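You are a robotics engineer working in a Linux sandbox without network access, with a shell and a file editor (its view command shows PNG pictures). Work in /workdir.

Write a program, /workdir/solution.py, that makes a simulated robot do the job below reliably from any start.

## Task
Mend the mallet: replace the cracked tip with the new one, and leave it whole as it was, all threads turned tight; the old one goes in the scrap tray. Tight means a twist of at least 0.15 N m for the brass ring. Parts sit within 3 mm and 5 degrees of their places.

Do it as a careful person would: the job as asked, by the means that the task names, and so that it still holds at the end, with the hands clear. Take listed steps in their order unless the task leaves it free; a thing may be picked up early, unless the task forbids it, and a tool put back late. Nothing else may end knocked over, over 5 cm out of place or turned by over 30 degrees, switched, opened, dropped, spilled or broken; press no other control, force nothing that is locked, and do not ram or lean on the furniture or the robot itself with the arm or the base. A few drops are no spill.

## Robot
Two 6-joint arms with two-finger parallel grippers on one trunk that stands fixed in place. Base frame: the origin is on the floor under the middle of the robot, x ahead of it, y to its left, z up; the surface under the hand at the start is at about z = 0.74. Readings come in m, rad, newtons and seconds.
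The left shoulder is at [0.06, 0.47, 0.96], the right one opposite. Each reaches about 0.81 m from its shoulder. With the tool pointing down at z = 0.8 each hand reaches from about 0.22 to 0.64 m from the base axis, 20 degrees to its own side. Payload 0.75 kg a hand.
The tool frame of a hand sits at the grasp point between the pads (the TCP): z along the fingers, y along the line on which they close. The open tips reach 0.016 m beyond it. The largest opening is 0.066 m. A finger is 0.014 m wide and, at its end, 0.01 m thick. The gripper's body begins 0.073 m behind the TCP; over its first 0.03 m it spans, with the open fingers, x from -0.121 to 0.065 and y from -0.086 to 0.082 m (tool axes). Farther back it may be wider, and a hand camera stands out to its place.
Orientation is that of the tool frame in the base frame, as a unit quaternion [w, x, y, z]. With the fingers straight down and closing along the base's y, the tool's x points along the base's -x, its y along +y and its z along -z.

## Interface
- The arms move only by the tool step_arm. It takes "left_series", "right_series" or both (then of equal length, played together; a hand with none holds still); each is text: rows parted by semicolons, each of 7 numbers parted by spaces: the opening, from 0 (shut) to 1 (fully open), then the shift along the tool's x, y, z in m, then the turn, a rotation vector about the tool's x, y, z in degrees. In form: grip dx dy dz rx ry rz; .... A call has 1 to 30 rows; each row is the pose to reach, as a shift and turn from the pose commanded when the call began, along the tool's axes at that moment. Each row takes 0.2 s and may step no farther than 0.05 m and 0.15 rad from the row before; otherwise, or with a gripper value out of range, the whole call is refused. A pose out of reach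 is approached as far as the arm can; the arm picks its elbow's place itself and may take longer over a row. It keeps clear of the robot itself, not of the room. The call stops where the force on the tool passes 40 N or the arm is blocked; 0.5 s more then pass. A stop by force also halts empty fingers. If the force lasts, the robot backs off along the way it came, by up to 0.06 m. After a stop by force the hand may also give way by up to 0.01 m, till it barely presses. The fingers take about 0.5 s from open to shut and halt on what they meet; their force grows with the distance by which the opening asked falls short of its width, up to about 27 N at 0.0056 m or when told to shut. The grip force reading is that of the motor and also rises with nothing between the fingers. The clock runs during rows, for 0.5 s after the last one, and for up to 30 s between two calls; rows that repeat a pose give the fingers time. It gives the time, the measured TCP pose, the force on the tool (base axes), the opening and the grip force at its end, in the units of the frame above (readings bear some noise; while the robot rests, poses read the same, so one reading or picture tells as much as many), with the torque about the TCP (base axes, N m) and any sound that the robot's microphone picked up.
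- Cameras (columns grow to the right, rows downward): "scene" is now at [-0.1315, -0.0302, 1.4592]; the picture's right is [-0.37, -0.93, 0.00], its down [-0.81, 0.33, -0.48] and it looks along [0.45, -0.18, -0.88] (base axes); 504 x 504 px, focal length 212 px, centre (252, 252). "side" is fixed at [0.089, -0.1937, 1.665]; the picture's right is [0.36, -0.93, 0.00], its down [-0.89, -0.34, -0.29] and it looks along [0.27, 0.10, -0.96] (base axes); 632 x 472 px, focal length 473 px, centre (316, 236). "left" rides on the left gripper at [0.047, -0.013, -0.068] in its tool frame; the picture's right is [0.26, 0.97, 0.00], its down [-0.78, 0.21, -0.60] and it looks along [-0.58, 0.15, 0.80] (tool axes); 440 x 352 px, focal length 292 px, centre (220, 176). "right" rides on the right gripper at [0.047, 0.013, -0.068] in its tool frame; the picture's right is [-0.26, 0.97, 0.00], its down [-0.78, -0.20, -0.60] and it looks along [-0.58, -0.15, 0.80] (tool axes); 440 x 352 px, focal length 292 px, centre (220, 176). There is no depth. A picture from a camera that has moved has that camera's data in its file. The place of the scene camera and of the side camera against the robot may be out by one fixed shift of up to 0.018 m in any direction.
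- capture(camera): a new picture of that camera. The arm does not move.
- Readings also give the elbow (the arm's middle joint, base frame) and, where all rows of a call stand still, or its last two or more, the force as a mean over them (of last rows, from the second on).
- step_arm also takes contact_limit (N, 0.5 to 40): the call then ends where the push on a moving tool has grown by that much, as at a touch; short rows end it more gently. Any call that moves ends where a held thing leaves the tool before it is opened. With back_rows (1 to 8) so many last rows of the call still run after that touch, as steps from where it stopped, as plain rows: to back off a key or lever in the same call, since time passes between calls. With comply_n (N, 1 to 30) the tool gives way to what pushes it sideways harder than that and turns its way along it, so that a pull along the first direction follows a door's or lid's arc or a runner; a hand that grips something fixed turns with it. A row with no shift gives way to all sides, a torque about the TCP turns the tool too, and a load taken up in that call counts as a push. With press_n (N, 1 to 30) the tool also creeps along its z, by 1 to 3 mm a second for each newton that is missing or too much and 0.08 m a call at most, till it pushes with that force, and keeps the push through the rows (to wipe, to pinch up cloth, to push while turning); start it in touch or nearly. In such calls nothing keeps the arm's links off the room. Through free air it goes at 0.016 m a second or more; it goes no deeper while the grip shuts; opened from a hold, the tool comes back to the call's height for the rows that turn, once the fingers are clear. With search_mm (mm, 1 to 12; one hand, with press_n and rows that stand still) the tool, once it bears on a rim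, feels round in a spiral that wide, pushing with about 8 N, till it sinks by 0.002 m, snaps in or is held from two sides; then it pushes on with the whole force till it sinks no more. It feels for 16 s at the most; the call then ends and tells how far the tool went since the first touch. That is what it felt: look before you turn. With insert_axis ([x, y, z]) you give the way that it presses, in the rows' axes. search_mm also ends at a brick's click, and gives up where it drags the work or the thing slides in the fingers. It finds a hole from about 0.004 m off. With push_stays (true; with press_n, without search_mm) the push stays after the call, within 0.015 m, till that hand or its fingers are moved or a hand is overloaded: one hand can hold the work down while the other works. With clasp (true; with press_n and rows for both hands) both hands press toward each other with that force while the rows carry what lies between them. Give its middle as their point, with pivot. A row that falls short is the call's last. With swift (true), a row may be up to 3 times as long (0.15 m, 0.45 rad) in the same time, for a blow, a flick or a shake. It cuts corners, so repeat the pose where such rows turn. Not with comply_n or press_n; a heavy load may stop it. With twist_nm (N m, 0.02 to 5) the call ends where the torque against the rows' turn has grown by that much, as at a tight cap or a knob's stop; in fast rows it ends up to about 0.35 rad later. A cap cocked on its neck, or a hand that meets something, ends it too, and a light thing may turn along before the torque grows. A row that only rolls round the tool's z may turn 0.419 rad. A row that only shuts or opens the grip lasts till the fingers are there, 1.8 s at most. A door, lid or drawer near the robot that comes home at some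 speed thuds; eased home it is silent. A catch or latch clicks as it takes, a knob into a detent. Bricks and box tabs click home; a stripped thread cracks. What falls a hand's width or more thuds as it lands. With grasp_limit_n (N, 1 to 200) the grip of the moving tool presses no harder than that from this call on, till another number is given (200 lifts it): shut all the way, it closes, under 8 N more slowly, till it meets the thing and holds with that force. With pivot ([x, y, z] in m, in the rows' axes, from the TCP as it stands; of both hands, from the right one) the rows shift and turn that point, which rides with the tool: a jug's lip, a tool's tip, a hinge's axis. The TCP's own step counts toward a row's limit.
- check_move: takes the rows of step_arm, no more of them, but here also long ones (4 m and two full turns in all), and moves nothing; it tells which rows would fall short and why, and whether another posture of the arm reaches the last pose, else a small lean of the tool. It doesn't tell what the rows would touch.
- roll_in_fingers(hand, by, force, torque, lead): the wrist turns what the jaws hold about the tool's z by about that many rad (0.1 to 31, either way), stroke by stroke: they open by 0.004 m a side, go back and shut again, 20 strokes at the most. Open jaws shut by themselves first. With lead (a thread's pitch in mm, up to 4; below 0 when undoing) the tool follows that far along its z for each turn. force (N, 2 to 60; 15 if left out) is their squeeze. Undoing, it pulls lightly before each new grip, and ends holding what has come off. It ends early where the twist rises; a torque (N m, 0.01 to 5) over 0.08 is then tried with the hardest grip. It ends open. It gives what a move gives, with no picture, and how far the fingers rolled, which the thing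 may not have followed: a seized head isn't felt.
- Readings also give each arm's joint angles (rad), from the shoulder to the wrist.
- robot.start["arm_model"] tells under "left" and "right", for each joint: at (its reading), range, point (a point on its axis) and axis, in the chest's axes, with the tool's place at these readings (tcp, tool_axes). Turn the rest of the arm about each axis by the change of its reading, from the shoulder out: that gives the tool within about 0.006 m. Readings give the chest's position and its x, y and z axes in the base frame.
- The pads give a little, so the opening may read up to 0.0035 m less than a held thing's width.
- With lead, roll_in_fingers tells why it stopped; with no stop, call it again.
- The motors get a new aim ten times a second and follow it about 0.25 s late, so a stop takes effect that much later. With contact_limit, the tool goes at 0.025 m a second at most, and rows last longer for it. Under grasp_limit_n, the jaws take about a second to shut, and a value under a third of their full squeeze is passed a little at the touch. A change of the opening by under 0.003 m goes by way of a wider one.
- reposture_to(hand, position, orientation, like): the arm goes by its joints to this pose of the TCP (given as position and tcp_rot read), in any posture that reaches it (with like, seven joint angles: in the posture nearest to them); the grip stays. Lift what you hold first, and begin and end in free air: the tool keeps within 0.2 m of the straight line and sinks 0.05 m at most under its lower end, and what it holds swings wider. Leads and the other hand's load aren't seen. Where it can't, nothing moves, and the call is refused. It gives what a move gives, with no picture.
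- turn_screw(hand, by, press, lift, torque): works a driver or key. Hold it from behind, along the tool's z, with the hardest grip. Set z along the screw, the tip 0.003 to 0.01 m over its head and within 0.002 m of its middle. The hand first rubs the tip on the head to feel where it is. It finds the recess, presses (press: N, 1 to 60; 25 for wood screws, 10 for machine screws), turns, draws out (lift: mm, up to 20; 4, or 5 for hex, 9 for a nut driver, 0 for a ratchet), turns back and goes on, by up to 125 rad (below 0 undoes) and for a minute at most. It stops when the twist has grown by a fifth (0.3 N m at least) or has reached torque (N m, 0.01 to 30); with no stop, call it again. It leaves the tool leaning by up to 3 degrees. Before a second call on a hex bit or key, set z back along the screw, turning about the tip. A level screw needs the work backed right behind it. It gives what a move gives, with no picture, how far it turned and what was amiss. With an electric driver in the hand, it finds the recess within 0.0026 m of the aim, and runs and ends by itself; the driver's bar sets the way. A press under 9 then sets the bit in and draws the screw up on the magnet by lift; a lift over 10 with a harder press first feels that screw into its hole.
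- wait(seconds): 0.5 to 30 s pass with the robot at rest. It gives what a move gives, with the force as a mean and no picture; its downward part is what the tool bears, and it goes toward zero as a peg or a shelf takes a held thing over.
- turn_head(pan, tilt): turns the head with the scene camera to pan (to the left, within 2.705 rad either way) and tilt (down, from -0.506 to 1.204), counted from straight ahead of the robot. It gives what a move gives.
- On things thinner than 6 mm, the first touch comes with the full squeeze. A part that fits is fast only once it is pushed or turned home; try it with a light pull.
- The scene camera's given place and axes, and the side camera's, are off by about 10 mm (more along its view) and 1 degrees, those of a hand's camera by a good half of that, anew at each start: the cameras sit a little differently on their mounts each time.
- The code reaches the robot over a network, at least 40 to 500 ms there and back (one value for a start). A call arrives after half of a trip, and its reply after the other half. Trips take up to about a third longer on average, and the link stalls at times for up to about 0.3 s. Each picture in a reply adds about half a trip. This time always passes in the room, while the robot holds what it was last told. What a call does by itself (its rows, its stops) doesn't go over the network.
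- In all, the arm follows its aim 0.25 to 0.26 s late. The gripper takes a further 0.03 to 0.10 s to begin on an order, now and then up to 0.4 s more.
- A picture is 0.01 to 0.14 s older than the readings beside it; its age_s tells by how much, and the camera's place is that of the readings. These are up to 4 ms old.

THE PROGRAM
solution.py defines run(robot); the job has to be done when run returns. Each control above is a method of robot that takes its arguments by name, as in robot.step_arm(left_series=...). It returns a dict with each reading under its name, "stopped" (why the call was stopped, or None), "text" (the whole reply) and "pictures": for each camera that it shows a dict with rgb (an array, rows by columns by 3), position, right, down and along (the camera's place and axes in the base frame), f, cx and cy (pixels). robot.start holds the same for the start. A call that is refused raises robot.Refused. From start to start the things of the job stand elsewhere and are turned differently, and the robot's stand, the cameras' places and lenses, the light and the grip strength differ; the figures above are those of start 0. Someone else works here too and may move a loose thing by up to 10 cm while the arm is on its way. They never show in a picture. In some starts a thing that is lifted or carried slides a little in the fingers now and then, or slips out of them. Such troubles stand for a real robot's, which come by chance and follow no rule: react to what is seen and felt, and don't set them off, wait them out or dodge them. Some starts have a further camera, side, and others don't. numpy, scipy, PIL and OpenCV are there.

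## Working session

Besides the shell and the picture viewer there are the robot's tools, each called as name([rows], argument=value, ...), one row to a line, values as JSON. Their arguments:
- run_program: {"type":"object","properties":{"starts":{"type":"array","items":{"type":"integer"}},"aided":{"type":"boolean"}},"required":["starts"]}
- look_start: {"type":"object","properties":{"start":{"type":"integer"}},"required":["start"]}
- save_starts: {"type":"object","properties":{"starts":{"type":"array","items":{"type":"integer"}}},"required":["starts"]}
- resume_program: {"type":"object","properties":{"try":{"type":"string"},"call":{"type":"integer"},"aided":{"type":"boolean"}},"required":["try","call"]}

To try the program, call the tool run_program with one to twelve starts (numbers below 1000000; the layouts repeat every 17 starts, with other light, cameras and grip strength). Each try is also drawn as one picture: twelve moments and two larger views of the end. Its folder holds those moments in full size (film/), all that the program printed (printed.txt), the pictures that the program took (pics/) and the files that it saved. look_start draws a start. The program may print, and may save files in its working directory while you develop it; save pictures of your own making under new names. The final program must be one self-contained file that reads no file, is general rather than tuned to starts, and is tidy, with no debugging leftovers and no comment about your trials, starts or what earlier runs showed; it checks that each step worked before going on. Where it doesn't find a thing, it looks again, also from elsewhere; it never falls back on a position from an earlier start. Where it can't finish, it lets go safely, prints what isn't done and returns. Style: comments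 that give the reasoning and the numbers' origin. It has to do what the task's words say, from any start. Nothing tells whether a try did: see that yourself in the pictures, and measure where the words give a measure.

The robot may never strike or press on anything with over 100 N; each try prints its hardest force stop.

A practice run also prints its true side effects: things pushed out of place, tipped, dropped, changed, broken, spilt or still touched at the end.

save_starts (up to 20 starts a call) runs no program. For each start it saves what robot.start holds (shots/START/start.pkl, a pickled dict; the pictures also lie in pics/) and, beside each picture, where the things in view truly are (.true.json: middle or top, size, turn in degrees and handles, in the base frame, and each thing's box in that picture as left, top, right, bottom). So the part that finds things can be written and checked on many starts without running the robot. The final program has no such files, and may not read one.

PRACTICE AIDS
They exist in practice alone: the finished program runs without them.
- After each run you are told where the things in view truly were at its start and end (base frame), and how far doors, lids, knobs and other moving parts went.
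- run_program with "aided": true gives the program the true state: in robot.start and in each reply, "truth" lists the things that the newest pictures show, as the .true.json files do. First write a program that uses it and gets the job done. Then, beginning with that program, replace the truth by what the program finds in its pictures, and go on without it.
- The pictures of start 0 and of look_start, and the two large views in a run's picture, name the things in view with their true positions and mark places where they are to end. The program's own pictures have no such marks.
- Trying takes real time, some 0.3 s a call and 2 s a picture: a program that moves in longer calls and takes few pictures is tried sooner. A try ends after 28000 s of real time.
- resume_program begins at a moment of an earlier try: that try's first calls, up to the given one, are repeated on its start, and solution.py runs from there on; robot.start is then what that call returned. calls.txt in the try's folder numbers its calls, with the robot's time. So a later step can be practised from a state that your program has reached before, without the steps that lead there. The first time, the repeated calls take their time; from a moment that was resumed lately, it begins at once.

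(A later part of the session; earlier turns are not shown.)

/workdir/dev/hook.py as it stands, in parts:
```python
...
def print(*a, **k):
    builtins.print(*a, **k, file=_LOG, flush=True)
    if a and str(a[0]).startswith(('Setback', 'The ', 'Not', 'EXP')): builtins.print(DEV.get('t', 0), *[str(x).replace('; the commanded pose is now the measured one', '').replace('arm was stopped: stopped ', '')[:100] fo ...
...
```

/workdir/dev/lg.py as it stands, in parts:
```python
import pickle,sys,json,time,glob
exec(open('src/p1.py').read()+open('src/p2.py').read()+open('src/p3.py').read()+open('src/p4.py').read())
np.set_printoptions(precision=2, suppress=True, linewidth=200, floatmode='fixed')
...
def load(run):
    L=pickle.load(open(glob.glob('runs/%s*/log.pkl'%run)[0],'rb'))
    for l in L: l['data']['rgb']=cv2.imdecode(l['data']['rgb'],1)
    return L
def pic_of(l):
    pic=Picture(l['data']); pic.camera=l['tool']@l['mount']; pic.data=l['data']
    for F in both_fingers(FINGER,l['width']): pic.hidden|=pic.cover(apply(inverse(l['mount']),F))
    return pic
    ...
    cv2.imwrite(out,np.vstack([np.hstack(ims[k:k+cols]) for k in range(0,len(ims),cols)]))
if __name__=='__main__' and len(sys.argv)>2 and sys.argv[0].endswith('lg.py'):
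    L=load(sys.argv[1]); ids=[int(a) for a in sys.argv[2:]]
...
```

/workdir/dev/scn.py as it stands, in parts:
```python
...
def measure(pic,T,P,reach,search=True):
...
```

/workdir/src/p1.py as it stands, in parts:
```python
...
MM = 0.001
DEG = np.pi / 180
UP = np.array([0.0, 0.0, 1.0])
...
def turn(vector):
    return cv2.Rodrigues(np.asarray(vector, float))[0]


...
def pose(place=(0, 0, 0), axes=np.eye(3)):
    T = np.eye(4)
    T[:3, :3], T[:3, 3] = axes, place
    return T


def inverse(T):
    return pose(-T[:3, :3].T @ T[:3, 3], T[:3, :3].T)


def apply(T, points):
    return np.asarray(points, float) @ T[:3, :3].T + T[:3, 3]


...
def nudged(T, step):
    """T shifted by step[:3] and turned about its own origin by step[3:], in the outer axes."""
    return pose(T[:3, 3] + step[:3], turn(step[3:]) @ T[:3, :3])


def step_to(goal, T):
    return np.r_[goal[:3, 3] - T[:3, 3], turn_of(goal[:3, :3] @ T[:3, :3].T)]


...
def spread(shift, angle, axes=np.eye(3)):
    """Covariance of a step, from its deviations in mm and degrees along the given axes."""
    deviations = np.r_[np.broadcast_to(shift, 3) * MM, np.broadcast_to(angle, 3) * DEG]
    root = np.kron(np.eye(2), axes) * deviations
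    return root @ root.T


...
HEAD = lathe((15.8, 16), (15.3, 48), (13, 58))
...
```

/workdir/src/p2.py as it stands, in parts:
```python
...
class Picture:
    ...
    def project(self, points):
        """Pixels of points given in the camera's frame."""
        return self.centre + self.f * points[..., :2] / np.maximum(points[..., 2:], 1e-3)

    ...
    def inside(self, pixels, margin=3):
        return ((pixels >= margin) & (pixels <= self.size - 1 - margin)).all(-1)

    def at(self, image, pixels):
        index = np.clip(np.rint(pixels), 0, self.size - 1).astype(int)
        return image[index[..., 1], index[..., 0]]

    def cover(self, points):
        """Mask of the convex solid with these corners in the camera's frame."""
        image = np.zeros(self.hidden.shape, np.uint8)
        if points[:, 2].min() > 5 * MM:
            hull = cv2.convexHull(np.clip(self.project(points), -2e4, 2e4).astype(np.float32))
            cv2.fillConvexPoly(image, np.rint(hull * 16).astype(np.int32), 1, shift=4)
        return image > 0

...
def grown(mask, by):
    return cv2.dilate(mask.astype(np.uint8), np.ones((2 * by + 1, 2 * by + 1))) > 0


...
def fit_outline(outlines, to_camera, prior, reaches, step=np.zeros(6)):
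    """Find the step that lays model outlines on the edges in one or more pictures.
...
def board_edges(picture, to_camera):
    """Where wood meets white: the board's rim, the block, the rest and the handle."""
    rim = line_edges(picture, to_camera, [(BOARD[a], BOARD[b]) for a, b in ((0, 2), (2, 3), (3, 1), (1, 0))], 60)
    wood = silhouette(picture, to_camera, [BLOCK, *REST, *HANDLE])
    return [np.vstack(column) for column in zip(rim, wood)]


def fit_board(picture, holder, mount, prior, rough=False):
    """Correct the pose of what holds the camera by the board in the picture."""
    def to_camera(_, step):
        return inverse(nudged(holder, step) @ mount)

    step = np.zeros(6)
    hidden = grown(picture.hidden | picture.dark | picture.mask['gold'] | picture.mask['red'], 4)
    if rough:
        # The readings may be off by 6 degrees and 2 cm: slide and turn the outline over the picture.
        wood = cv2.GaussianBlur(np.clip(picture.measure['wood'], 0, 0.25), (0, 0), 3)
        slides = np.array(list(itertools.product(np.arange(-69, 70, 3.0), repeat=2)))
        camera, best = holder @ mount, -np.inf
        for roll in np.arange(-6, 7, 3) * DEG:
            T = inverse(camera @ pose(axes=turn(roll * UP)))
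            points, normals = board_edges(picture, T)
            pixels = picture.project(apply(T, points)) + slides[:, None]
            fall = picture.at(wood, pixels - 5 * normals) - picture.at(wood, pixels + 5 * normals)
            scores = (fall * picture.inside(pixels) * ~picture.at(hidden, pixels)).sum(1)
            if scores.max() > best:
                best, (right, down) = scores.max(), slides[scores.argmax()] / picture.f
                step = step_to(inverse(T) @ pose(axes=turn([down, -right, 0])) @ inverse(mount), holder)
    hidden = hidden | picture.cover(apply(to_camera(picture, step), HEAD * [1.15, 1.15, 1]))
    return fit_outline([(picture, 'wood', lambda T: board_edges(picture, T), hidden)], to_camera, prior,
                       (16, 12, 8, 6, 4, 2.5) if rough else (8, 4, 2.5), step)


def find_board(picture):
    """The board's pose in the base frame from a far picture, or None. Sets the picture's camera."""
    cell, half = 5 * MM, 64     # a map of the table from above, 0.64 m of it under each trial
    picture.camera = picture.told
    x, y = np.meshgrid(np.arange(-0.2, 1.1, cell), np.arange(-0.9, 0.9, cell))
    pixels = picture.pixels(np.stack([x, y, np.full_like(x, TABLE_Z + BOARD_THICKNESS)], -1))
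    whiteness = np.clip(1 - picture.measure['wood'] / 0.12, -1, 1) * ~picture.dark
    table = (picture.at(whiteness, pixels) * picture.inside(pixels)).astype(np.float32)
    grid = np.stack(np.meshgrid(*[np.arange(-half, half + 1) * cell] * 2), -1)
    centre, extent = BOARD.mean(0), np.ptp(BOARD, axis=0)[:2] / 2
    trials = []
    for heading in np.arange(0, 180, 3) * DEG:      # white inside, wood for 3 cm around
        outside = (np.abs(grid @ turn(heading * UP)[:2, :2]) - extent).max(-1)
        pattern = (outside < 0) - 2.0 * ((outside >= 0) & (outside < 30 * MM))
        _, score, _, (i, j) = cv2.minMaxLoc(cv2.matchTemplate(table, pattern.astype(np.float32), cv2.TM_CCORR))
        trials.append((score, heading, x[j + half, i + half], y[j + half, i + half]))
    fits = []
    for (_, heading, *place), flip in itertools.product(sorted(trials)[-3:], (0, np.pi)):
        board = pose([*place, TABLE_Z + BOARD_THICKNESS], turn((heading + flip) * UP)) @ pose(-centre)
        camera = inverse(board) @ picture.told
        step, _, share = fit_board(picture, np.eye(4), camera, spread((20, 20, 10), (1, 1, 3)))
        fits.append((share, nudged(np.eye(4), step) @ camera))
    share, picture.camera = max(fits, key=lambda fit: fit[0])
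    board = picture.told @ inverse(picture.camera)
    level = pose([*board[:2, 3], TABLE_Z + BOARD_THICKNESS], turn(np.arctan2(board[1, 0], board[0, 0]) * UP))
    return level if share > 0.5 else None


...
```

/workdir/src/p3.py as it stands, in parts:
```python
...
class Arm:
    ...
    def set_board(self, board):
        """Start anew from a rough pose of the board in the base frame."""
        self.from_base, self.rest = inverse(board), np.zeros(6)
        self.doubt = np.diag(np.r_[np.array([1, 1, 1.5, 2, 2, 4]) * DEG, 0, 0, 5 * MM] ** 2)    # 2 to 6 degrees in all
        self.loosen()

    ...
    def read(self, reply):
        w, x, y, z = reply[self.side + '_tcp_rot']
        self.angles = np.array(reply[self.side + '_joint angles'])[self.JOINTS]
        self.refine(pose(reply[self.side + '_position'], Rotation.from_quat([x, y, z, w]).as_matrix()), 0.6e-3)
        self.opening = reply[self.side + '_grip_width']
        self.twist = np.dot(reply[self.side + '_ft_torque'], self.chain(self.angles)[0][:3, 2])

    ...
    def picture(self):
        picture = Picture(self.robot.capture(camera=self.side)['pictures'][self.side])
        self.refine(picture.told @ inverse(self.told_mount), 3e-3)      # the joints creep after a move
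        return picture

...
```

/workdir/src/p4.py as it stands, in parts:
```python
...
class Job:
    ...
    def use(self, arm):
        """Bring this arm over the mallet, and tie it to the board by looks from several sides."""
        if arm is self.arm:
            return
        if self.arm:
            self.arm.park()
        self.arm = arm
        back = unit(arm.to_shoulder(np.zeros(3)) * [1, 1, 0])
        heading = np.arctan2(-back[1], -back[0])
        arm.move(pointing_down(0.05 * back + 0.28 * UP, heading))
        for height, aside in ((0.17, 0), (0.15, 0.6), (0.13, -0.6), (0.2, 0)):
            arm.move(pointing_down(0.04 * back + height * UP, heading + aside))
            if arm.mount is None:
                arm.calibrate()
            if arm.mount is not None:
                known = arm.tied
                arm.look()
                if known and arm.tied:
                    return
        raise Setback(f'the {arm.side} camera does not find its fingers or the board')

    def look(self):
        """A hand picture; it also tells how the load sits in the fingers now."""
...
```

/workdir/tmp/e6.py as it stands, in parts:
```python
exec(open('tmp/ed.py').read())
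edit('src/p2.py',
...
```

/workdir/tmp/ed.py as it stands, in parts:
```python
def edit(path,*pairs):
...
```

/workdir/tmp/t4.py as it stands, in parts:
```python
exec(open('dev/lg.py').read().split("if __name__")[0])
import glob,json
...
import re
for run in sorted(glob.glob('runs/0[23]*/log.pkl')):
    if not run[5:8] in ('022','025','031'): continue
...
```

View /workdir/tmp/m.png

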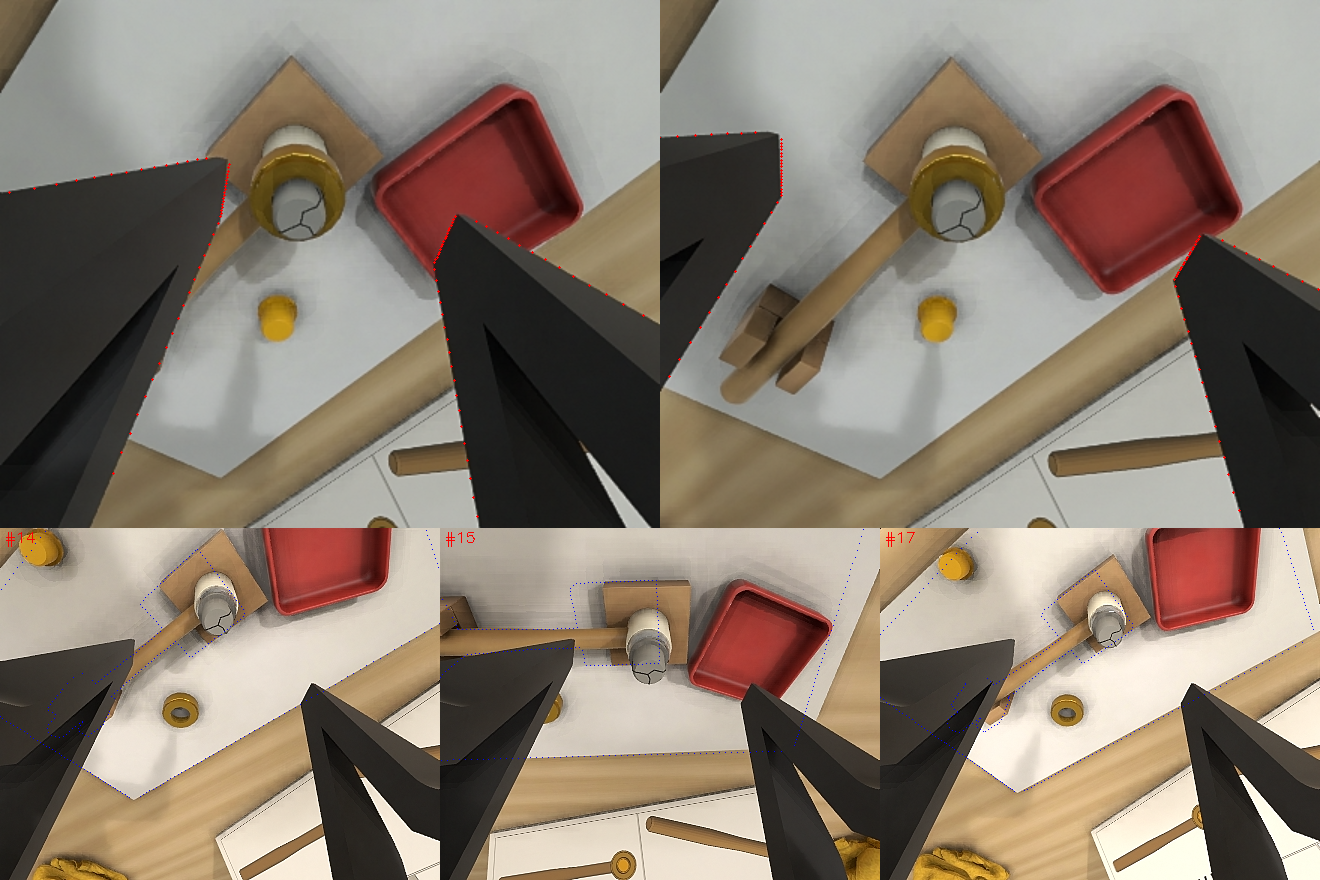

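```bash
cd /workdir; cp src/p2.py tmp/p2_old.py; cat > tmp/e7.py <<'EOF'
exec(open('tmp/ed.py').read())
edit('src/p2.py',
(("def fit_board(", "def find_board("), '''def aimed_anew(picture, camera, hidden):
    """The camera's pose, turned by up to 13 degrees so that the board's outline lies best on the picture."""
    wood = cv2.GaussianBlur(np.clip(picture.measure['wood'], 0, 0.25), (0, 0), 3)
    slides = np.array(list(itertools.product(np.arange(-69, 70, 3.0), repeat=2)))
    trials = []
    for roll in np.arange(-6, 7, 3) * DEG:
        rolled = camera @ pose(axes=turn(roll * UP))
        points, normals = board_edges(picture, inverse(rolled))
        pixels = picture.project(apply(inverse(rolled), points)) + slides[:, None]
        fall = picture.at(wood, pixels - 5 * normals) - picture.at(wood, pixels + 5 * normals)
        scores = (fall * picture.inside(pixels) * ~picture.at(hidden, pixels)).sum(1)
        right, down = slides[scores.argmax()] / picture.f
        trials.append((scores.max(), rolled @ pose(axes=turn([down, -right, 0]))))
    return max(trials, key=lambda trial: trial[0])[1]


def fit_board(picture, holder, mount, prior, rough=False):
    """The step that corrects the pose of what holds the camera, as fit_outline gives it."""
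    def to_camera(_, step):
        return inverse(nudged(holder, step) @ mount)

    def fit_from(step, reaches):
        head = picture.cover(apply(to_camera(picture, step), HEAD * [1.15, 1.15, 1]))
        return fit_outline([(picture, 'wood', partial(board_edges, picture), hidden | head)], to_camera, prior, reaches, step)

    hidden = grown(picture.hidden | picture.dark | picture.mask['gold'] | picture.mask['red'], 4)
    if not rough:
        return fit_from(np.zeros(6), (8, 4, 2.5))
    # The readings may be off by 6 degrees and 2 cm. A turn of the camera can make up for a shift
    # at one distance only, so several shifts are tried.
    fits = []
    for shift in ((0, 0), (25, 0), (-25, 0), (0, 25), (0, -25)):
        if not fits or max(share for _, _, share in fits) < 0.9:
            camera = aimed_anew(picture, pose(np.r_[shift, 0] * MM) @ holder @ mount, hidden)
            fits.append(fit_from(step_to(camera @ inverse(mount), holder), (16, 12, 8, 6, 4, 2.5)))
    return max(fits, key=lambda fit: fit[2])


'''))
edit('src/p4.py',
("""                if known and arm.tied:
                    return
""", """                if known and arm.tied:
                    return
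                if known:       # two looks that disagree: trust neither
                    arm.set_board(self.board)
"""),
("((0.17, 0), (0.15, 0.6), (0.13, -0.6), (0.2, 0)):", "((0.17, 0), (0.15, 0.6), (0.13, -0.6), (0.2, 0), (0.16, -0.3)):"))
EOF
python3 tmp/e7.py; cat > tmp/t5.py <<'EOF'
exec(open('dev/lg.py').read().split("if __name__")[0])
new=fit_board
s=open('tmp/p2_old.py').read(); exec(s[s.index('def fit_board'):s.index('def find_board')].replace('def fit_board','def old'))
rng=np.random.default_rng(0); res=[]
for run in sorted(glob.glob('runs/0[23]*/log.pkl')):
    if not run[5:8] in ('022','025','031'): continue
    L=load(run[5:17])
    if not L: continue
    l=L[0]; pic=pic_of(l)
    for k in range(3):
        e=np.r_[rng.normal(size=3)*[.018,.018,.005],rng.normal(size=3)*np.array([2,2,3.5])*DEG]
        T=nudged(l['tool'],e); o=[]
        for f in (old,new):
            t0=time.time(); st,_,sh=f(pic,T,l['mount'],spread((28,28,9),(2.5,2.5,5)),True); o+=[np.linalg.norm(step_to(nudged(T,st),l['tool'])[:3])*1e3,sh,time.time()-t0]
        res.append(o)
R=np.array(res); print(len(R))
for k in (0,3): print('bad',(R[:,k]>4).sum(),'bad&tied',((R[:,k]>4)&(R[:,k+1]>.6)).sum(),'time',R[:,k+2].mean(), R[R[:,k]>4][:,k:k+2].round(2).tolist())
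EOF
timeout 550 python3 tmp/t5.py
```

```text
81
bad 1 bad&tied 1 time 1.246927747020015 [[5.24, 0.84]]
bad 0 bad&tied 0 time 1.5084290828233884 []
```

```bash
cd /workdir; grep -n "DROP\|STOP\|FORCE\|Setback\|draw_out\|find \|plan \|pick \|put_down\|SHORT\|MISS" runs/031_start321/log.txt | sed -e 's/ \+/ /g; s/| malle.*//; s/(the readings.*//' | cut -c1-215 | head -44
```

```text
15: 39 find scrap tray -> <-84.0 43.3 -1.1 t2> 
23: 49 find new tip -> <52.2 -126.3 5.0 t100> 
47:DROP brass ring 3 <-92.8 67.3 30.6 t0>
48: 173 take_ring_off -> EXC Setback('the brass ring slipped out of the fingers') ## brass [-93 66 11] t0 | crack [ 0 0 65] t0 | tip [ 54 -136 3] t100 | scrap [-84 43 11] t0 
49:Setback: the brass ring slipped out of the fingers.
62: 197 find brass ring -> <-92.9 66.2 4.3 t1> 
63: 197 plan cracked tip <0.8 0.1 52.8 t1> (-84 49 3) [0.0000,1.7453,-1.7453,3.1416] -> [4.1287,left,<0.8 -0.1 79.9 t180>] 
69: 214 pick cracked tip (-84 49 3) [0.0000,1.7453,-1.7453,3.1416] -> True ## brass [-93 66 11] t0 | crack [ 1 0 78] t1 | tip [ 54 -136 3] t100 | scrap [-84 43 11] t0 
75: FORCE [-0.3, -2.1, 23.9] <-78.4 51.7 44.4 t178>
76: FORCE [0.2, -2.2, 26.8] <-78.3 51.6 44.1 t178>
77: FORCE [-2.6, -0.2, 28.8] <-78.0 50.8 42.1 t178>
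78: FORCE [0.2, -3.4, 32.2] <-78.3 50.4 41.9 t178>
79: FORCE [-1.7, -2.7, 32.9] <-79.1 49.7 41.8 t179>
80: STOP stopped in row 3 (left hand): the force on the tool passed its limit at 40 N 
82: 239 put_down (-84 49 4) [0.0000,1.7453,-1.7453,3.1416] -> EXC Setback('the left arm was stopped: stopped in row 3 (left hand): the force on the tool passed its limit at 40 N 
83: 239 scrap_old_tip -> EXC Setback('the left arm was stopped: stopped in row 3 (left hand): the force on the tool passed its limit at 40 N 
84:Setback: the left arm was stopped: stopped in row 3 (left hand): the force on the tool passed its limit at 40 N 
92: 261 put_down (-80 -70 0) [0.0000] -> None 
103: 281 find scrap tray -> <-83.1 47.4 -1.1 t2> 
112: 290 find cracked tip -> <-81.1 -66.0 -0.2 t0> 
113: 290 plan cracked tip <-81.1 -66.0 -0.2 t0> (-83 53 3) [0.0000,1.7453,-1.7453,3.1416] -> [5.2362,left,<-83.1 -62.8 28.3 t156>] 
119: 310 pick cracked tip (-83 53 3) [0.0000,1.7453,-1.7453,3.1416] -> True ## brass [-93 71 11] t0 | crack [-82 -67 26] t0 | tip [ 54 -136 3] t100 | scrap [-84 47 11] t0 
131: 333 find scrap tray -> <-83.0 47.3 -1.7 t2> 
134: FORCE [-10.1, 6.5, 25.2] <-80.6 59.1 44.9 t157>
135: FORCE [-11.5, 7.6, 27.7] <-80.1 58.7 44.3 t157>
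136: FORCE [-12.5, 8.1, 32.6] <-79.8 58.8 43.8 t157>
137: STOP stopped in row 3 (left hand): the force on the tool passed its limit at 40 N 
139: 352 put_down (-83 53 2) [0.0000,1.7453,-1.7453,3.1416] -> EXC Setback('the left arm was stopped: stopped in row 3 (left hand): the force on the tool passed its limit at 40 N 
140: 352 scrap_old_tip -> EXC Setback('the left arm was stopped: stopped in row 3 (left hand): the force on the tool passed its limit at 40 N 
141:Setback: the left arm was stopped: stopped in row 3 (left hand): the force on the tool passed its limit at 40 N 
149: 373 put_down (-80 -70 0) [0.0000] -> None 
160: 397 find scrap tray -> <-81.3 49.6 -1.2 t1> 
169: 405 find cracked tip -> <-80.4 -68.3 0.1 t0> 
170: 405 plan cracked tip <-80.4 -68.3 0.1 t0> (-81 56 3) [0.0000,1.7453,-1.7453,3.1416] -> [5.7147,left,<-84.2 -68.5 28.6 t156>] 
176: 421 pick cracked tip (-81 56 3) [0.0000,1.7453,-1.7453,3.1416] -> True ## brass [-91 73 11] t0 | crack [-79 -68 28] t1 | tip [ 54 -136 3] t100 | scrap [-82 50 11] t0 
182: FORCE [-4.0, 4.8, 24.6] <-77.2 55.0 45.3 t155>
183: FORCE [0.2, -2.9, 24.7] <-75.9 49.9 38.7 t155>
184: FORCE [-2.8, -0.1, 23.0] <-76.6 48.3 38.1 t155>
185: STOP stopped in row 3 (left hand): the force on the tool passed its limit at 40 N 
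187: 444 put_down (-82 56 3) [0.0000,1.7453,-1.7453,3.1416] -> EXC Setback('the left arm was stopped: stopped in row 3 (left hand): the force on the tool passed its limit at 40 N 
188: 444 scrap_old_tip -> EXC Setback('the left arm was stopped: stopped in row 3 (left hand): the force on the tool passed its limit at 40 N 
189:Setback: the left arm was stopped: stopped in row 3 (left hand): the force on the tool passed its limit at 40 N 
197: 467 put_down (-80 -70 0) [0.0000] -> None 
208: 489 find scrap tray -> <-83.3 57.0 -0.9 t1> 
```

```bash
cd /workdir; ls; cat build.sh; wc -l src/*.py; cat dev/awkward.py
```

```text
build.sh
dev
log.txt
pics
runs
shots
solution.py
src
start0
summ.py
tmp
v.sh
#!/bin/bash
cd /workdir; cat src/p1.py src/p2.py src/p3.py src/p4.py > solution.py
[ -n "$1" ] && cat dev/hook.py >> solution.py
[ "$1" = drop ] && cat dev/drop.py >> solution.py
python3 -c "exec(open('solution.py').read())"
  199 src/p1.py
  371 src/p2.py
  266 src/p3.py
  784 src/p4.py
 1620 total

# ==== dev: parts let go at awkward places
_pick = Job.pick
def pick(self, part, spot, tilts):
    r = _pick(self, part, spot, tilts)
    if r and part is NEW_TIP: _awk(self)
    return r
Job.pick = pick
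_pa = Job.put_aside
def put_aside(self):
    if self.load is RING: _awk(self)
    return _pa(self)
Job.put_aside = put_aside
def _awk(j):
    part = j.load
    if part in DEV.setdefault('done', []): return
    DEV['done'].append(part)
    rng = DEV.setdefault('rng', np.random.default_rng(int(abs(sum(j.robot.start['left_position']) * 1e4)) + SEED))
    s = rng.choice([-1, 1]); kind = rng.integers(4); r = part.width / 2
    tray = j.places[TRAY]
    xy, z = [((.038, s * .033), .022), ((rng.uniform(.12, .17), s * (.026 + r)), .02), ((rng.uniform(.05, .11), s * (.011 + r)), .022),
             (apply(tray, [s * .02, rng.uniform(-.02, .02), 0])[:2], .026)][kind]
    for dz in np.arange(0, .05, .005):
        tools = [raised(t, dz) for t in set_downs(part, j.held, np.r_[xy, z], [0.0])]
        tool = j.easiest(j.arm, tools, part.width + .004, j.obstacles(part))[1]
        if tool is not None: break
    else: return
    j.travel(tool); print('DROP', part.name, kind, _f(j.arm.tool() @ j.held))
    j.arm.open_to(part.width + .004); j.arm.move(raised(j.arm.tool(), .03)); j.arm.open_to(0); j.check_load()
SEED = 0
```

```bash
cd /workdir; cat src/p4.py | head -520
```

```text
# ------------------------------------------------------------------------------- holding things

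HEADINGS = np.arange(24) * 15 * DEG
LEANS = np.array([0, 8, 16, -16, 24, -24, 32, -32, 40, 45, 50]) * DEG
OVER_ALL = 88 * MM      # the mallet's top is at 77 mm
STROKE = 5.6            # rad of the wrist's roll, whose range is 6.1
STROKE_RISE = PITCH * STROKE / (2 * np.pi)
TIGHT = 0.37            # N m: the 0.15 asked for, the wrist's own friction of up to 0.15, and a margin


def gap_between(a, b):
    return np.linalg.norm(a[:2] - b[:2])


def over_stud(point):
    return np.hypot(*point[:2]) < 14 * MM


def shape_at(part, point):
    return RING_PERCHED if part is RING and over_stud(point) else part


def middle_of(part, place):
    return apply(place, part.middle)


def lying(part):
    """Its tilts when it lies on its side."""
    return [part.rests[-1][0] * DEG, -part.rests[-1][0] * DEG]


def play_for(part):
    """The opening that takes the part in with 7 mm to spare on each side."""
    return np.ptp(part.corners[:, 0]) + 14 * MM


def grasp_of(part, place, heading, lean, floor):
    """The tool pose that has the pads at the part's waist, and their ends clear of the floor."""
    tool, axis = pointing_down((0, 0, 0), heading, lean), place[:3, 2]
    tool[:3, 3] = apply(place, part.waist * UP) - apply(tool, PAD_DEPTH * UP)
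    if tilt_of(place) < 135 * DEG:      # a leaning pad's corner reaches farther toward the part's foot
        lowest = ((apply(tool, PAD_END) - place[:3, 3]) @ axis).min()
        tool[:3, 3] += axis * (part.waist + PAD_DEPTH - PAD_END[0, 2] - lowest)
    return raised(tool, max(floor + 1.5 * MM - apply(tool, PAD_END)[:, 2].min(), 0))


def grasp_headings(place):
    """The fingers close across a part's axis: any way if it stands, along it if it lies."""
    if abs(place[2, 2]) > np.cos(20 * DEG):
        return HEADINGS
    return np.arctan2(place[1, 2], place[0, 2]) + np.array([0, np.pi])


def set_downs(part, held, spot, tilts):
    """Tool poses at which the held part rests over the spot, its axis at one of these tilts."""
    poses = []
    for tilt, heading in itertools.product(tilts, HEADINGS):
        lean = wrapped(np.arctan2(-held[0, 2], -held[2, 2]) - tilt)
        if abs(lean) < 62 * DEG:
            tool = pointing_down((0, 0, 0), heading, lean)
            tool[:2, 3] = (spot - middle_of(part, tool @ held))[:2]
            lowest = apply(tool @ held, part.corners)[:, 2].min()
            if not over_stud(spot):     # beside the stud, the fingers' ends have room below the part
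                lowest = min(lowest, apply(tool, PAD_END)[:, 2].min())
            poses.append(raised(tool, spot[2] - lowest))
    return poses


# -------------------------------------------------------------------------------------- the job

class Job:
    """The work on the board. A look at the stud decides each step, so any step can be taken up again."""

    def __init__(self, robot):
        self.robot = robot
        self.troubles = (Setback, robot.Refused, ValueError, cv2.error)     # the last two: from a useless picture
        self.arms = [Arm(robot, side) for side in ('left', 'right')]
        self.arm = None         # the one at work; the other is parked
        self.board = None       # its rough pose in the base frame
        self.far_view = None    # the picture that showed it
        self.places = {}        # poses of loose things, seen from close by or set down there
        self.hints = {}         # where to look first for things that have gone astray
        self.blocked = []       # spots at which a part would not go down
        self.load = None        # the part in the fingers
        self.held = None        # its pose in the tool frame
        self.setbacks = 0
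        self.scrapped = False   # the cracked tip was seen in the tray
        self.twist = 0.0        # the greatest twist that the ring has borne on the new tip
        self.to_do = 'finding the mallet'

    # The room to move in

    def floor_at(self, point, thing=None):
        """The height at which a thing would rest there."""
        if thing is not TRAY:
            if over_stud(point):
                return TIP_SEATED
            if Prism(BLOCK).beside(point) < 0:
                return BLOCK[:, 2].max()
            if self.in_tray(point):
                return TRAY_FLOOR
        return 0.0 if Prism(BOARD).beside(point) < 0 else -BOARD_THICKNESS

    def floor_under(self, part, place):
        """How low the fingers may go beside a part: on the stud, down to the handle."""
        return 40 * MM if over_stud(place[:3, 3]) else apply(place, part.corners)[:, 2].min()

    def in_tray(self, point):
        return TRAY in self.places and Prism(apply(self.places[TRAY], TRAY.corners)).beside(point) < -4 * MM

    def obstacles(self, part=None, at_mallet=False):
        """What the hand must keep clear of while it handles this part."""
        deck = apply(inverse(self.board), DECK + self.robot.start['chest position'])
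        solids = [BLOCK, *REST, *HANDLE, deck]
        if not at_mallet:
            solids.append(np.vstack([HEAD, NEW_TIP.corners + TIP_SEATED * UP]))
        for thing, place in self.places.items():
            if thing is TRAY:
                solids += [apply(place, wall) for wall in TRAY_WALLS]
            elif thing is not part and not over_stud(place[:3, 3]):
                solids.append(apply(place, thing.corners))
        return [Prism(solid) for solid in solids]

    def easiest(self, arm, tools, opening, obstacles):
        """Of these tool poses, the cost and pose of the one that is clearest and easiest to take."""
        fingers, body = hand_points(opening)
        points, board, ranked = np.vstack([fingers, body]), Prism(BOARD), []
        for tool in tools:
            hand = apply(tool, points)
            gap = min(hand[len(fingers):, 2].min(), *(prism.distance(hand).min() for prism in obstacles))
            if gap > 0 and arm.stretch(tool) < 0.5 * MM:
                # 12 mm is ample room. Beyond the board stand things that are not modelled.
                cost = 4 * max(1 - gap / (12 * MM), 0) ** 2 + max(board.beside(hand).max(), 0) / 0.1
                ranked.append((cost + 1.5 * (np.pi - tilt_of(tool)), tool))
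        best = (np.inf, None)
        for cost, tool in sorted(ranked, key=lambda entry: entry[0]):
            angles = arm.joints_for(tool) if cost < best[0] else None
            if angles is not None:
                cost += 0.06 * abs(angles[5]) + 0.03 * abs(angles[5] - arm.angles[5]) + 0.2 * abs(angles[3])
                best = min(best, (cost, tool), key=lambda entry: entry[0])
        return best

    def travel(self, goal):
        """Up, across over all that is on the board, and down to the goal."""
        arm = self.arm
        points = np.vstack(hand_points(arm.opening))
        if self.load:
            points = np.vstack([points, apply(self.held, self.load.corners)])

        def lifted(tool):
            return raised(tool, max(OVER_ALL - apply(tool, points)[:, 2].min(), 0))

        step = step_to(goal, arm.tool())
        if np.linalg.norm(step[:2]) > 10 * MM or np.linalg.norm(step[3:]) > 10 * DEG:
            if lifted(arm.tool())[2, 3] > arm.tool()[2, 3] + 3 * MM:
                arm.move(lifted(arm.tool()), 15 * MM)
            if lifted(goal)[2, 3] > goal[2, 3]:
                arm.move(lifted(goal))
        arm.move(goal, 20 * MM)
        self.check_load()

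    # Finding things

    def far_pictures(self):
        """Pictures of the table with the arms out of the way, from ever other directions."""
        for arm in self.arms:
            arm.park()
        self.arm = None
        for camera in ('scene', 'side'):
            if camera in self.robot.start['pictures']:
                yield Picture(self.robot.capture(camera=camera)['pictures'][camera])
        for pan in (0.0, 0.6, -0.6):
            self.robot.turn_head(pan=pan, tilt=0.95)
            yield Picture(self.robot.capture(camera='scene')['pictures']['scene'])

    def survey(self):
        """Find the board from afar, and tie an arm to it."""
        working, self.board = self.arm if self.load else None, None
        for picture in self.far_pictures():
            self.board = find_board(picture)
            if self.board is not None:
                break
        else:
            self.arm = working
            raise Setback('the work board is not to be seen')
        self.far_view = picture
        for arm in self.arms:
            arm.set_board(self.board)
        self.use(working or self.nearest_arm(np.zeros(3)))

    def nearest_arm(self, point):
        return min(self.arms, key=lambda arm: np.linalg.norm(arm.to_shoulder(point)))

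    def use(self, arm):
        """Bring this arm over the mallet, and tie it to the board by looks from several sides."""
        if arm is self.arm:
            return
        if self.arm:
            self.arm.park()
        self.arm = arm
        back = unit(arm.to_shoulder(np.zeros(3)) * [1, 1, 0])
        heading = np.arctan2(-back[1], -back[0])
        arm.move(pointing_down(0.05 * back + 0.28 * UP, heading))
        for height, aside in ((0.17, 0), (0.15, 0.6), (0.13, -0.6), (0.2, 0), (0.16, -0.3)):
            arm.move(pointing_down(0.04 * back + height * UP, heading + aside))
            if arm.mount is None:
                arm.calibrate()
            if arm.mount is not None:
                known = arm.tied
                arm.look()
                if known and arm.tied:
                    return
                if known:       # two looks that disagree: trust neither
                    arm.set_board(self.board)
        raise Setback(f'the {arm.side} camera does not find its fingers or the board')

    def look(self):
        """A hand picture; it also tells how the load sits in the fingers now."""
        picture = self.arm.look()
        if self.load:
            tool = self.arm.tool()
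            # Between the pads a part can slide and pitch, but hardly move or turn toward a pad.
            prior = spread((1.5, 0.4, 2), (1, 6, 1), tool[:3, :3])
            best = (0.55, tool @ self.held)
            # A fit follows a slide of 2 or 3 mm; greater ones need a first guess of their own.
            for aside, down in itertools.product((0, 4, -4, 8, -8), (0, 4, 8, -4)):
                if best[0] < 0.8:
                    guess = raised(tool @ pose([aside * MM, 0, 0]) @ self.held, -down * MM)
                    place, share = fit_part(self.load, [picture], guess, prior, (12, 6, 4, 3, 1.5), face=True)
                    best = max(best, (share - 0.01 * np.hypot(aside, down), place), key=lambda fit: fit[0])
            self.held = inverse(tool) @ best[1]
            for solid in self.load.solids:
                picture.hidden |= grown(picture.cover(apply(inverse(self.arm.mount) @ self.held, solid)), 2)
        return picture

    def view(self, spot, unlike=None):
        """Look at a spot from above it, if asked from another side than an earlier picture. May be None."""
        near = self.nearest_arm(spot)
        if not self.load and np.linalg.norm(self.arm.to_shoulder(spot)) > max(0.76, np.linalg.norm(near.to_shoulder(spot))):
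            self.use(near)
        headings = [heading for heading in HEADINGS
                    if unlike is None or unit(unlike.camera[:2, 2]) @ turn(heading * UP)[:2, 0] < 0.5]
        # From 14 cm up, a spot 2 cm ahead shows clear of the fingers; past a load it takes 18 cm.
        # What lies off the board is looked at from farther back, away from whatever stands there.
        height, ahead = 0.18 if self.load else 0.14, 20 * MM + np.clip(Prism(BOARD).beside(spot), 0, 80 * MM)
        tools = [self.arm.within_reach(pointing_down([*spot[:2], height], heading) @ pose([ahead, 0, 0]), height)
                 for heading in headings]
        _, tool = self.easiest(self.arm, tools, FULL_OPENING, self.obstacles())
        if tool is None:
            return None
        self.travel(tool)
        return self.look()

    def sightings(self, part, picture):
        """(score, pose) of what may be the part, leaving out the other parts and the stud's dark recess."""
        others = [middle_of(other, place) for other, place in self.places.items() if other not in (part, TRAY) and part is not TRAY]
        others += [STUD_TOP * UP] * (part is OLD_TIP)

        def taken(point):
            return any(np.linalg.norm(unit(point - picture.camera[:3, 3]) - unit(other - picture.camera[:3, 3]))
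                       < 14 * MM / np.linalg.norm(other - picture.camera[:3, 3]) for other in others)

        return [(score, place) for score, place in sightings(part, picture, lambda point: self.floor_at(point, part))
                if score > 0.3 and not taken(middle_of(part, place))]

    def leads(self, part):
        """Poses at which the part may be: where it was, then what wider and wider views show."""
        def glimpses(picture):
            seen = self.sightings(part, picture)
            seen.sort(key=lambda entry: 4 * max(Prism(BOARD).beside(entry[1][:3, 3]), 0) - entry[0])
            return [place for _, place in seen[:2]]

        if part in self.places:
            self.hints[part] = self.places.pop(part)
        if part in self.hints:
            yield self.hints[part]
        else:
            yield from glimpses(self.far_view)[:1]
        for x, heading in itertools.product((0.0, 0.14, -0.08), HEADINGS[self.setbacks % 4::4]):
            tool = self.arm.within_reach(pointing_down([x, 0, 0.19], heading))
            if self.arm.joints_for(tool) is not None:
                self.travel(tool)
                yield from glimpses(self.look())

    def confirm(self, part, lead):
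        """The part's pose if one pose near the lead explains the views from two sides, else None."""
        spot, pictures, guesses = middle_of(part, lead), [], []
        for _ in range(2):
            picture = self.view(spot, *pictures)
            seen = self.sightings(part, picture) if picture else []
            if seen:
                guesses.append(max(seen, key=lambda entry: entry[0] - 2 * gap_between(middle_of(part, entry[1]), spot))[1])
                spot = middle_of(part, guesses[-1])
            if not guesses:
                return None
            pictures += [picture] * bool(picture)
        score, place = best_fit(part, pictures, [lead, *guesses], spread((5, 5, 2), (5, 5, 10)))
        if score < 0.8 and len(guesses) == 2 and part is not TRAY:
            middle = crossing(pictures, np.array([middle_of(part, guess) for guess in guesses]))
            if 0 < middle[2] - self.floor_at(middle) < 60 * MM:
                # A free pose can be made to fit more things, so it has to fit better.
                free_score, free_place = fit_tumbled(part, pictures, middle)
                score, place = max((score, place), (free_score - 0.07, free_place), key=lambda fit: fit[0])
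        return place if score > 0.6 else None

    def still_there(self, part):
        """Whether a look from here shows the part at its known place, which it then corrects."""
        picture, place = self.look(), self.places[part]
        shape = shape_at(part, place[:3, 3])
        seen, share = fit_part(shape, [picture], place, spread((4, 4, 1), (2, 2, 10)), (20, 12, 6, 3, 1.5))
        there = np.sqrt(share) * likeness(shape, picture, seen) > 0.55
        if there:
            self.places[part] = seen
        return there

    def find(self, part):
        """The part's pose on the board."""
        if not self.load:
            self.arm.open_to(FULL_OPENING)
        refuted = []
        for lead in self.leads(part):
            if sum(gap_between(middle_of(part, lead), spot) < 15 * MM for spot in refuted) < 2:
                place = self.confirm(part, lead)
                if place is not None:
                    self.places[part] = place
                    return place
                refuted.append(middle_of(part, lead))
        raise Setback(f'the {part.name} is not to be found')

    def stud_views(self):
        """Two pictures from different sides: together they tell heights on the mallet."""
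        self.use(self.nearest_arm(np.zeros(3)))
        self.arm.open_to(FULL_OPENING)
        # Glare on brass can spoil the view from one side, so each setback moves both sides on.
        rolls = np.array([-1.1, 1.1]) + (0, 0.7, -0.7, 1.4, -1.4)[self.setbacks % 5]
        pictures = []
        for roll in sorted(rolls, key=lambda roll: abs(roll - self.arm.roll_sign * self.arm.angles[5])):
            self.travel(self.arm.with_roll(pointing_down(105 * MM * UP, 0), roll))
            pictures.append(self.look())
        if not self.arm.tied:
            raise Setback('the board is not where it was')
        return pictures

    def tray_holds_tip(self):
        """Whether a patch that is not red, of half a tip's size or more, shows inside the tray."""
        tray = self.find(TRAY)
        picture = self.look()
        inside = picture.cover(apply(inverse(picture.camera) @ tray, box((-33, 33), (-33, 33), (4, 16))))
        patch = inside & picture.mask['drab'] & ~picture.hidden
        return patch.sum() > (20 * MM * picture.f / np.linalg.norm(tray[:3, 3] - picture.camera[:3, 3])) ** 2 / 2

    # Carrying things

    def check_load(self):
        if self.load and self.arm.opening < self.load.width - 6 * MM:
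            part, self.load = self.load, None
            spot = middle_of(part, self.arm.tool() @ self.held)
            self.hints[part] = part.resting(0, 0, np.r_[spot[:2], self.floor_at(spot)])
            raise Setback(f'the {part.name} slipped out of the fingers')

    def plan(self, part, place, spot, tilts):
        """The cost, arm and grasp that best take the part from its place to rest over the spot."""
        best = (np.inf, None, None)
        here, there = (self.obstacles(part, over_stud(point)) for point in (place[:3, 3], spot))
        for arm, lean in itertools.product(self.arms, LEANS):
            handicap = 0.0 if arm is self.arm else 1.0
            if handicap + 1.5 * abs(lean) >= best[0]:
                continue
            grasps = [grasp_of(part, place, heading, lean, self.floor_under(part, place)) for heading in grasp_headings(place)]
            for group in [grasps] if len(grasps) > 2 else [grasps[:1], grasps[1:]]:
                first, grasp = self.easiest(arm, group, play_for(part), here)
                if first + handicap < best[0]:
                    held = inverse(grasp) @ place
                    second, _ = self.easiest(arm, set_downs(part, held, spot, tilts), play_for(part), there)
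                    best = min(best, (first + second + handicap, arm, grasp), key=lambda entry: entry[0])
        return best

    def pick(self, part, spot, tilts):
        """Take the part from where it was seen. False if no grasp lets it rest at the spot as asked."""
        place = self.places[part]
        _, arm, grasp = self.plan(part, place, spot, tilts)
        if arm is None:
            return False
        self.use(arm)
        arm.open_to(play_for(part))
        heading = np.arctan2(-grasp[0, 1], grasp[1, 1])
        lean = np.arcsin(grasp[:2, 2] @ [np.cos(heading), np.sin(heading)])
        # Look from ever closer: the aim gets better, and someone may have moved the part.
        for distance in (40 * MM, 0.0):
            self.travel(raised(grasp, distance))
            if not distance:
                arm.settle(grasp, 1 * MM)
            if not self.still_there(part):
                raise Setback(f'the {part.name} is not where it was')
            place = self.places[part]
            heading = min(grasp_headings(place), key=lambda other: abs(wrapped(other - heading)))
            grasp = grasp_of(part, place, heading, lean, self.floor_under(part, place))
        if np.abs(step_to(grasp, arm.tool())[:3]).max() > 1.5 * MM:
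            arm.settle(grasp, 1 * MM)
        self.take_hold(part, place)
        arm.move(raised(arm.tool(), 15 * MM), 5 * MM)
        self.check_load()
        return True

    def take_hold(self, part, place):
        self.arm.open_to(0.0)
        if not part.width - 4 * MM < self.arm.opening < np.ptp(part.corners[:, 0]) + 2 * MM:
            raise Setback(f'the fingers closed to {self.arm.opening / MM:.0f} mm, not on the {part.name}')
        self.load, self.held = part, inverse(self.arm.tool()) @ place
        self.places.pop(part, None)
        # The pads centre the part and square its axis.
        axis = self.held[:3, 2]
        self.held = nudged(self.held, np.r_[0, 0, 0, np.cross(axis, unit(axis * [1, 0, 1]))])
        self.held[1, 3] = 0.0

    def aim(self, spot, tilts, like=None):
        """The tool pose that sets the load down at the spot; the one most like an earlier one, if given."""
        tools = set_downs(self.load, self.held, spot, tilts)
        if like is not None and tools:
            return min(tools, key=lambda tool: np.linalg.norm(step_to(tool, like)[3:]))
        _, tool = self.easiest(self.arm, tools, play_for(self.load), self.obstacles(self.load, over_stud(spot)))
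        if tool is None:
            raise Setback(f'there is no room to set the {self.load.name} down')
        return tool

    def let_go(self):
        """Stop pushing, open, and draw the fingers up."""
        arm, part = self.arm, self.load
        self.places[part] = arm.tool() @ self.held
        arm.move(arm.tool(), touch=True)
        arm.open_to(play_for(part))
        self.load = None
        arm.move(raised(arm.tool(), 25 * MM), 8 * MM)

    def lower(self, tool):
        """Feel down to 1 mm past a pose. Returns how far above it the hand stays."""
        self.arm.move(raised(tool, -1 * MM), 2 * MM, touch=True)
        self.check_load()
        return self.arm.tool()[2, 3] - tool[2, 3]

    def put_down(self, spot, tilts, like=None):
        tool = self.aim(spot, tilts, like)
        self.travel(raised(tool, 30 * MM))
        self.look()
        tool = self.aim(spot, tilts, tool)
        self.arm.settle(raised(tool, 5 * MM), 2 * MM)
        if self.lower(tool) > 10 * MM:      # more than a slide in the fingers could explain
            self.blocked.append(spot)
            raise Setback(f'something is in the way of the {self.load.name}')
        self.let_go()

    def free_spots(self, part):
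        """Eight spots on the board with room for the hand and in easy reach, best first."""
        spots = box(np.arange(-120, 201, 20), np.arange(-70, 91, 20), (0,))
        solids = self.obstacles(part) + [Prism(apply(place, thing.corners)) for thing, place in self.places.items() if thing is TRAY]
        solids += [Prism(spot + box((-20, 20), (-20, 20), (0,))) for spot in self.blocked]
        room = np.min([prism.beside(spots) for prism in solids], 0)
        stretch = np.array([self.arm.stretch(pointing_down(spot + 0.1 * UP, 0)) for spot in spots])
        merit = np.minimum(room, 55 * MM) - 0.1 * np.linalg.norm(spots, axis=1) - np.maximum(stretch + 20 * MM, 0)
        return spots[np.argsort(-merit)][:24:3]     # neighbours in rank are mostly neighbours on the board

    def put_aside(self):
        """Set the load on the board: upright if the hand can, else as it would lie."""
        part = self.load
        for tilts, spot in itertools.product(([0.0], lying(part), [np.pi]), self.free_spots(part)):
            tools = set_downs(part, self.held, spot, tilts)
            if self.easiest(self.arm, tools, play_for(part), self.obstacles(part))[1] is not None:
                return self.put_down(spot, tilts)
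        raise Setback(f'there is no room for the {part.name}')

    def lay_anew(self, height):
        """Lay the load where and how a new grasp can best take it to stand on the stud."""
        part, best = self.load, (np.inf, None, None)
        for spot in self.free_spots(part):
            for tool in set_downs(part, self.held, spot, lying(part))[::2]:
                cost, _ = self.easiest(self.arm, [tool], play_for(part), self.obstacles(part))
                if cost < best[0]:
                    cost += self.plan(part, tool @ self.held, height * UP, [0.0])[0]
                    best = min(best, (cost, spot, tool), key=lambda entry: entry[0])
        _, spot, tool = best
        if tool is None:
            raise Setback(f'there is no room to turn the {part.name} over')
        self.put_down(spot, lying(part), tool)

    def draw_out(self, part):
        """Where no grasp fits in, draw the part into the open under the shut fingertips."""
        place, obstacles = self.places[part], self.obstacles(part)
        middle = middle_of(part, place)

        def room(point):
            return min(-Prism(BOARD).beside(point), *(prism.beside(point) for prism in obstacles))

        ways = [length * MM * turn(heading * UP)[:, 0] for length in (20, 40) for heading in HEADINGS]
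        way = max(ways, key=lambda way: room(middle + way / 2) + room(middle + way))
        # The fingertips fit into the ring's bore; on anything else they bear with 5 mm of the arm's give.
        ends = middle[2] if part.bore and abs(place[2, 2]) > 0.6 else apply(place, part.corners)[:, 2].max() - 5 * MM
        self.use(self.nearest_arm(middle))
        arm, reach = self.arm, PAD_END[0, 2]
        tools = [arm.within_reach(pointing_down([*middle[:2], ends + reach], heading), reach) for heading in HEADINGS]
        _, tool = self.easiest(arm, tools, 0.0, obstacles)
        if tool is None:
            raise Setback(f'the {part.name} lies where the fingers cannot get at it')
        arm.open_to(0.0)
        self.travel(raised(tool, 25 * MM))
        arm.settle(raised(tool, 18 * MM), 1 * MM)
        del self.places[part]
        self.hints[part] = pose(way) @ place
        arm.move(tool, 3 * MM, touch=True)
        arm.move(pose(way - 3 * MM * UP) @ tool, 3 * MM, touch=True)
        arm.move(raised(arm.tool(), 30 * MM), 5 * MM)

    def fetch_upright(self, part, height):
        """Pick the part up so that it can be set upright on the stud; lay it anew first if need be."""
        for _ in range(4):
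            self.find(part)
            if self.pick(part, height * UP, [0.0]):
                return
            if any(self.pick(part, spot, lying(part)) for spot in self.free_spots(part)[:3]):
                self.lay_anew(height)
```

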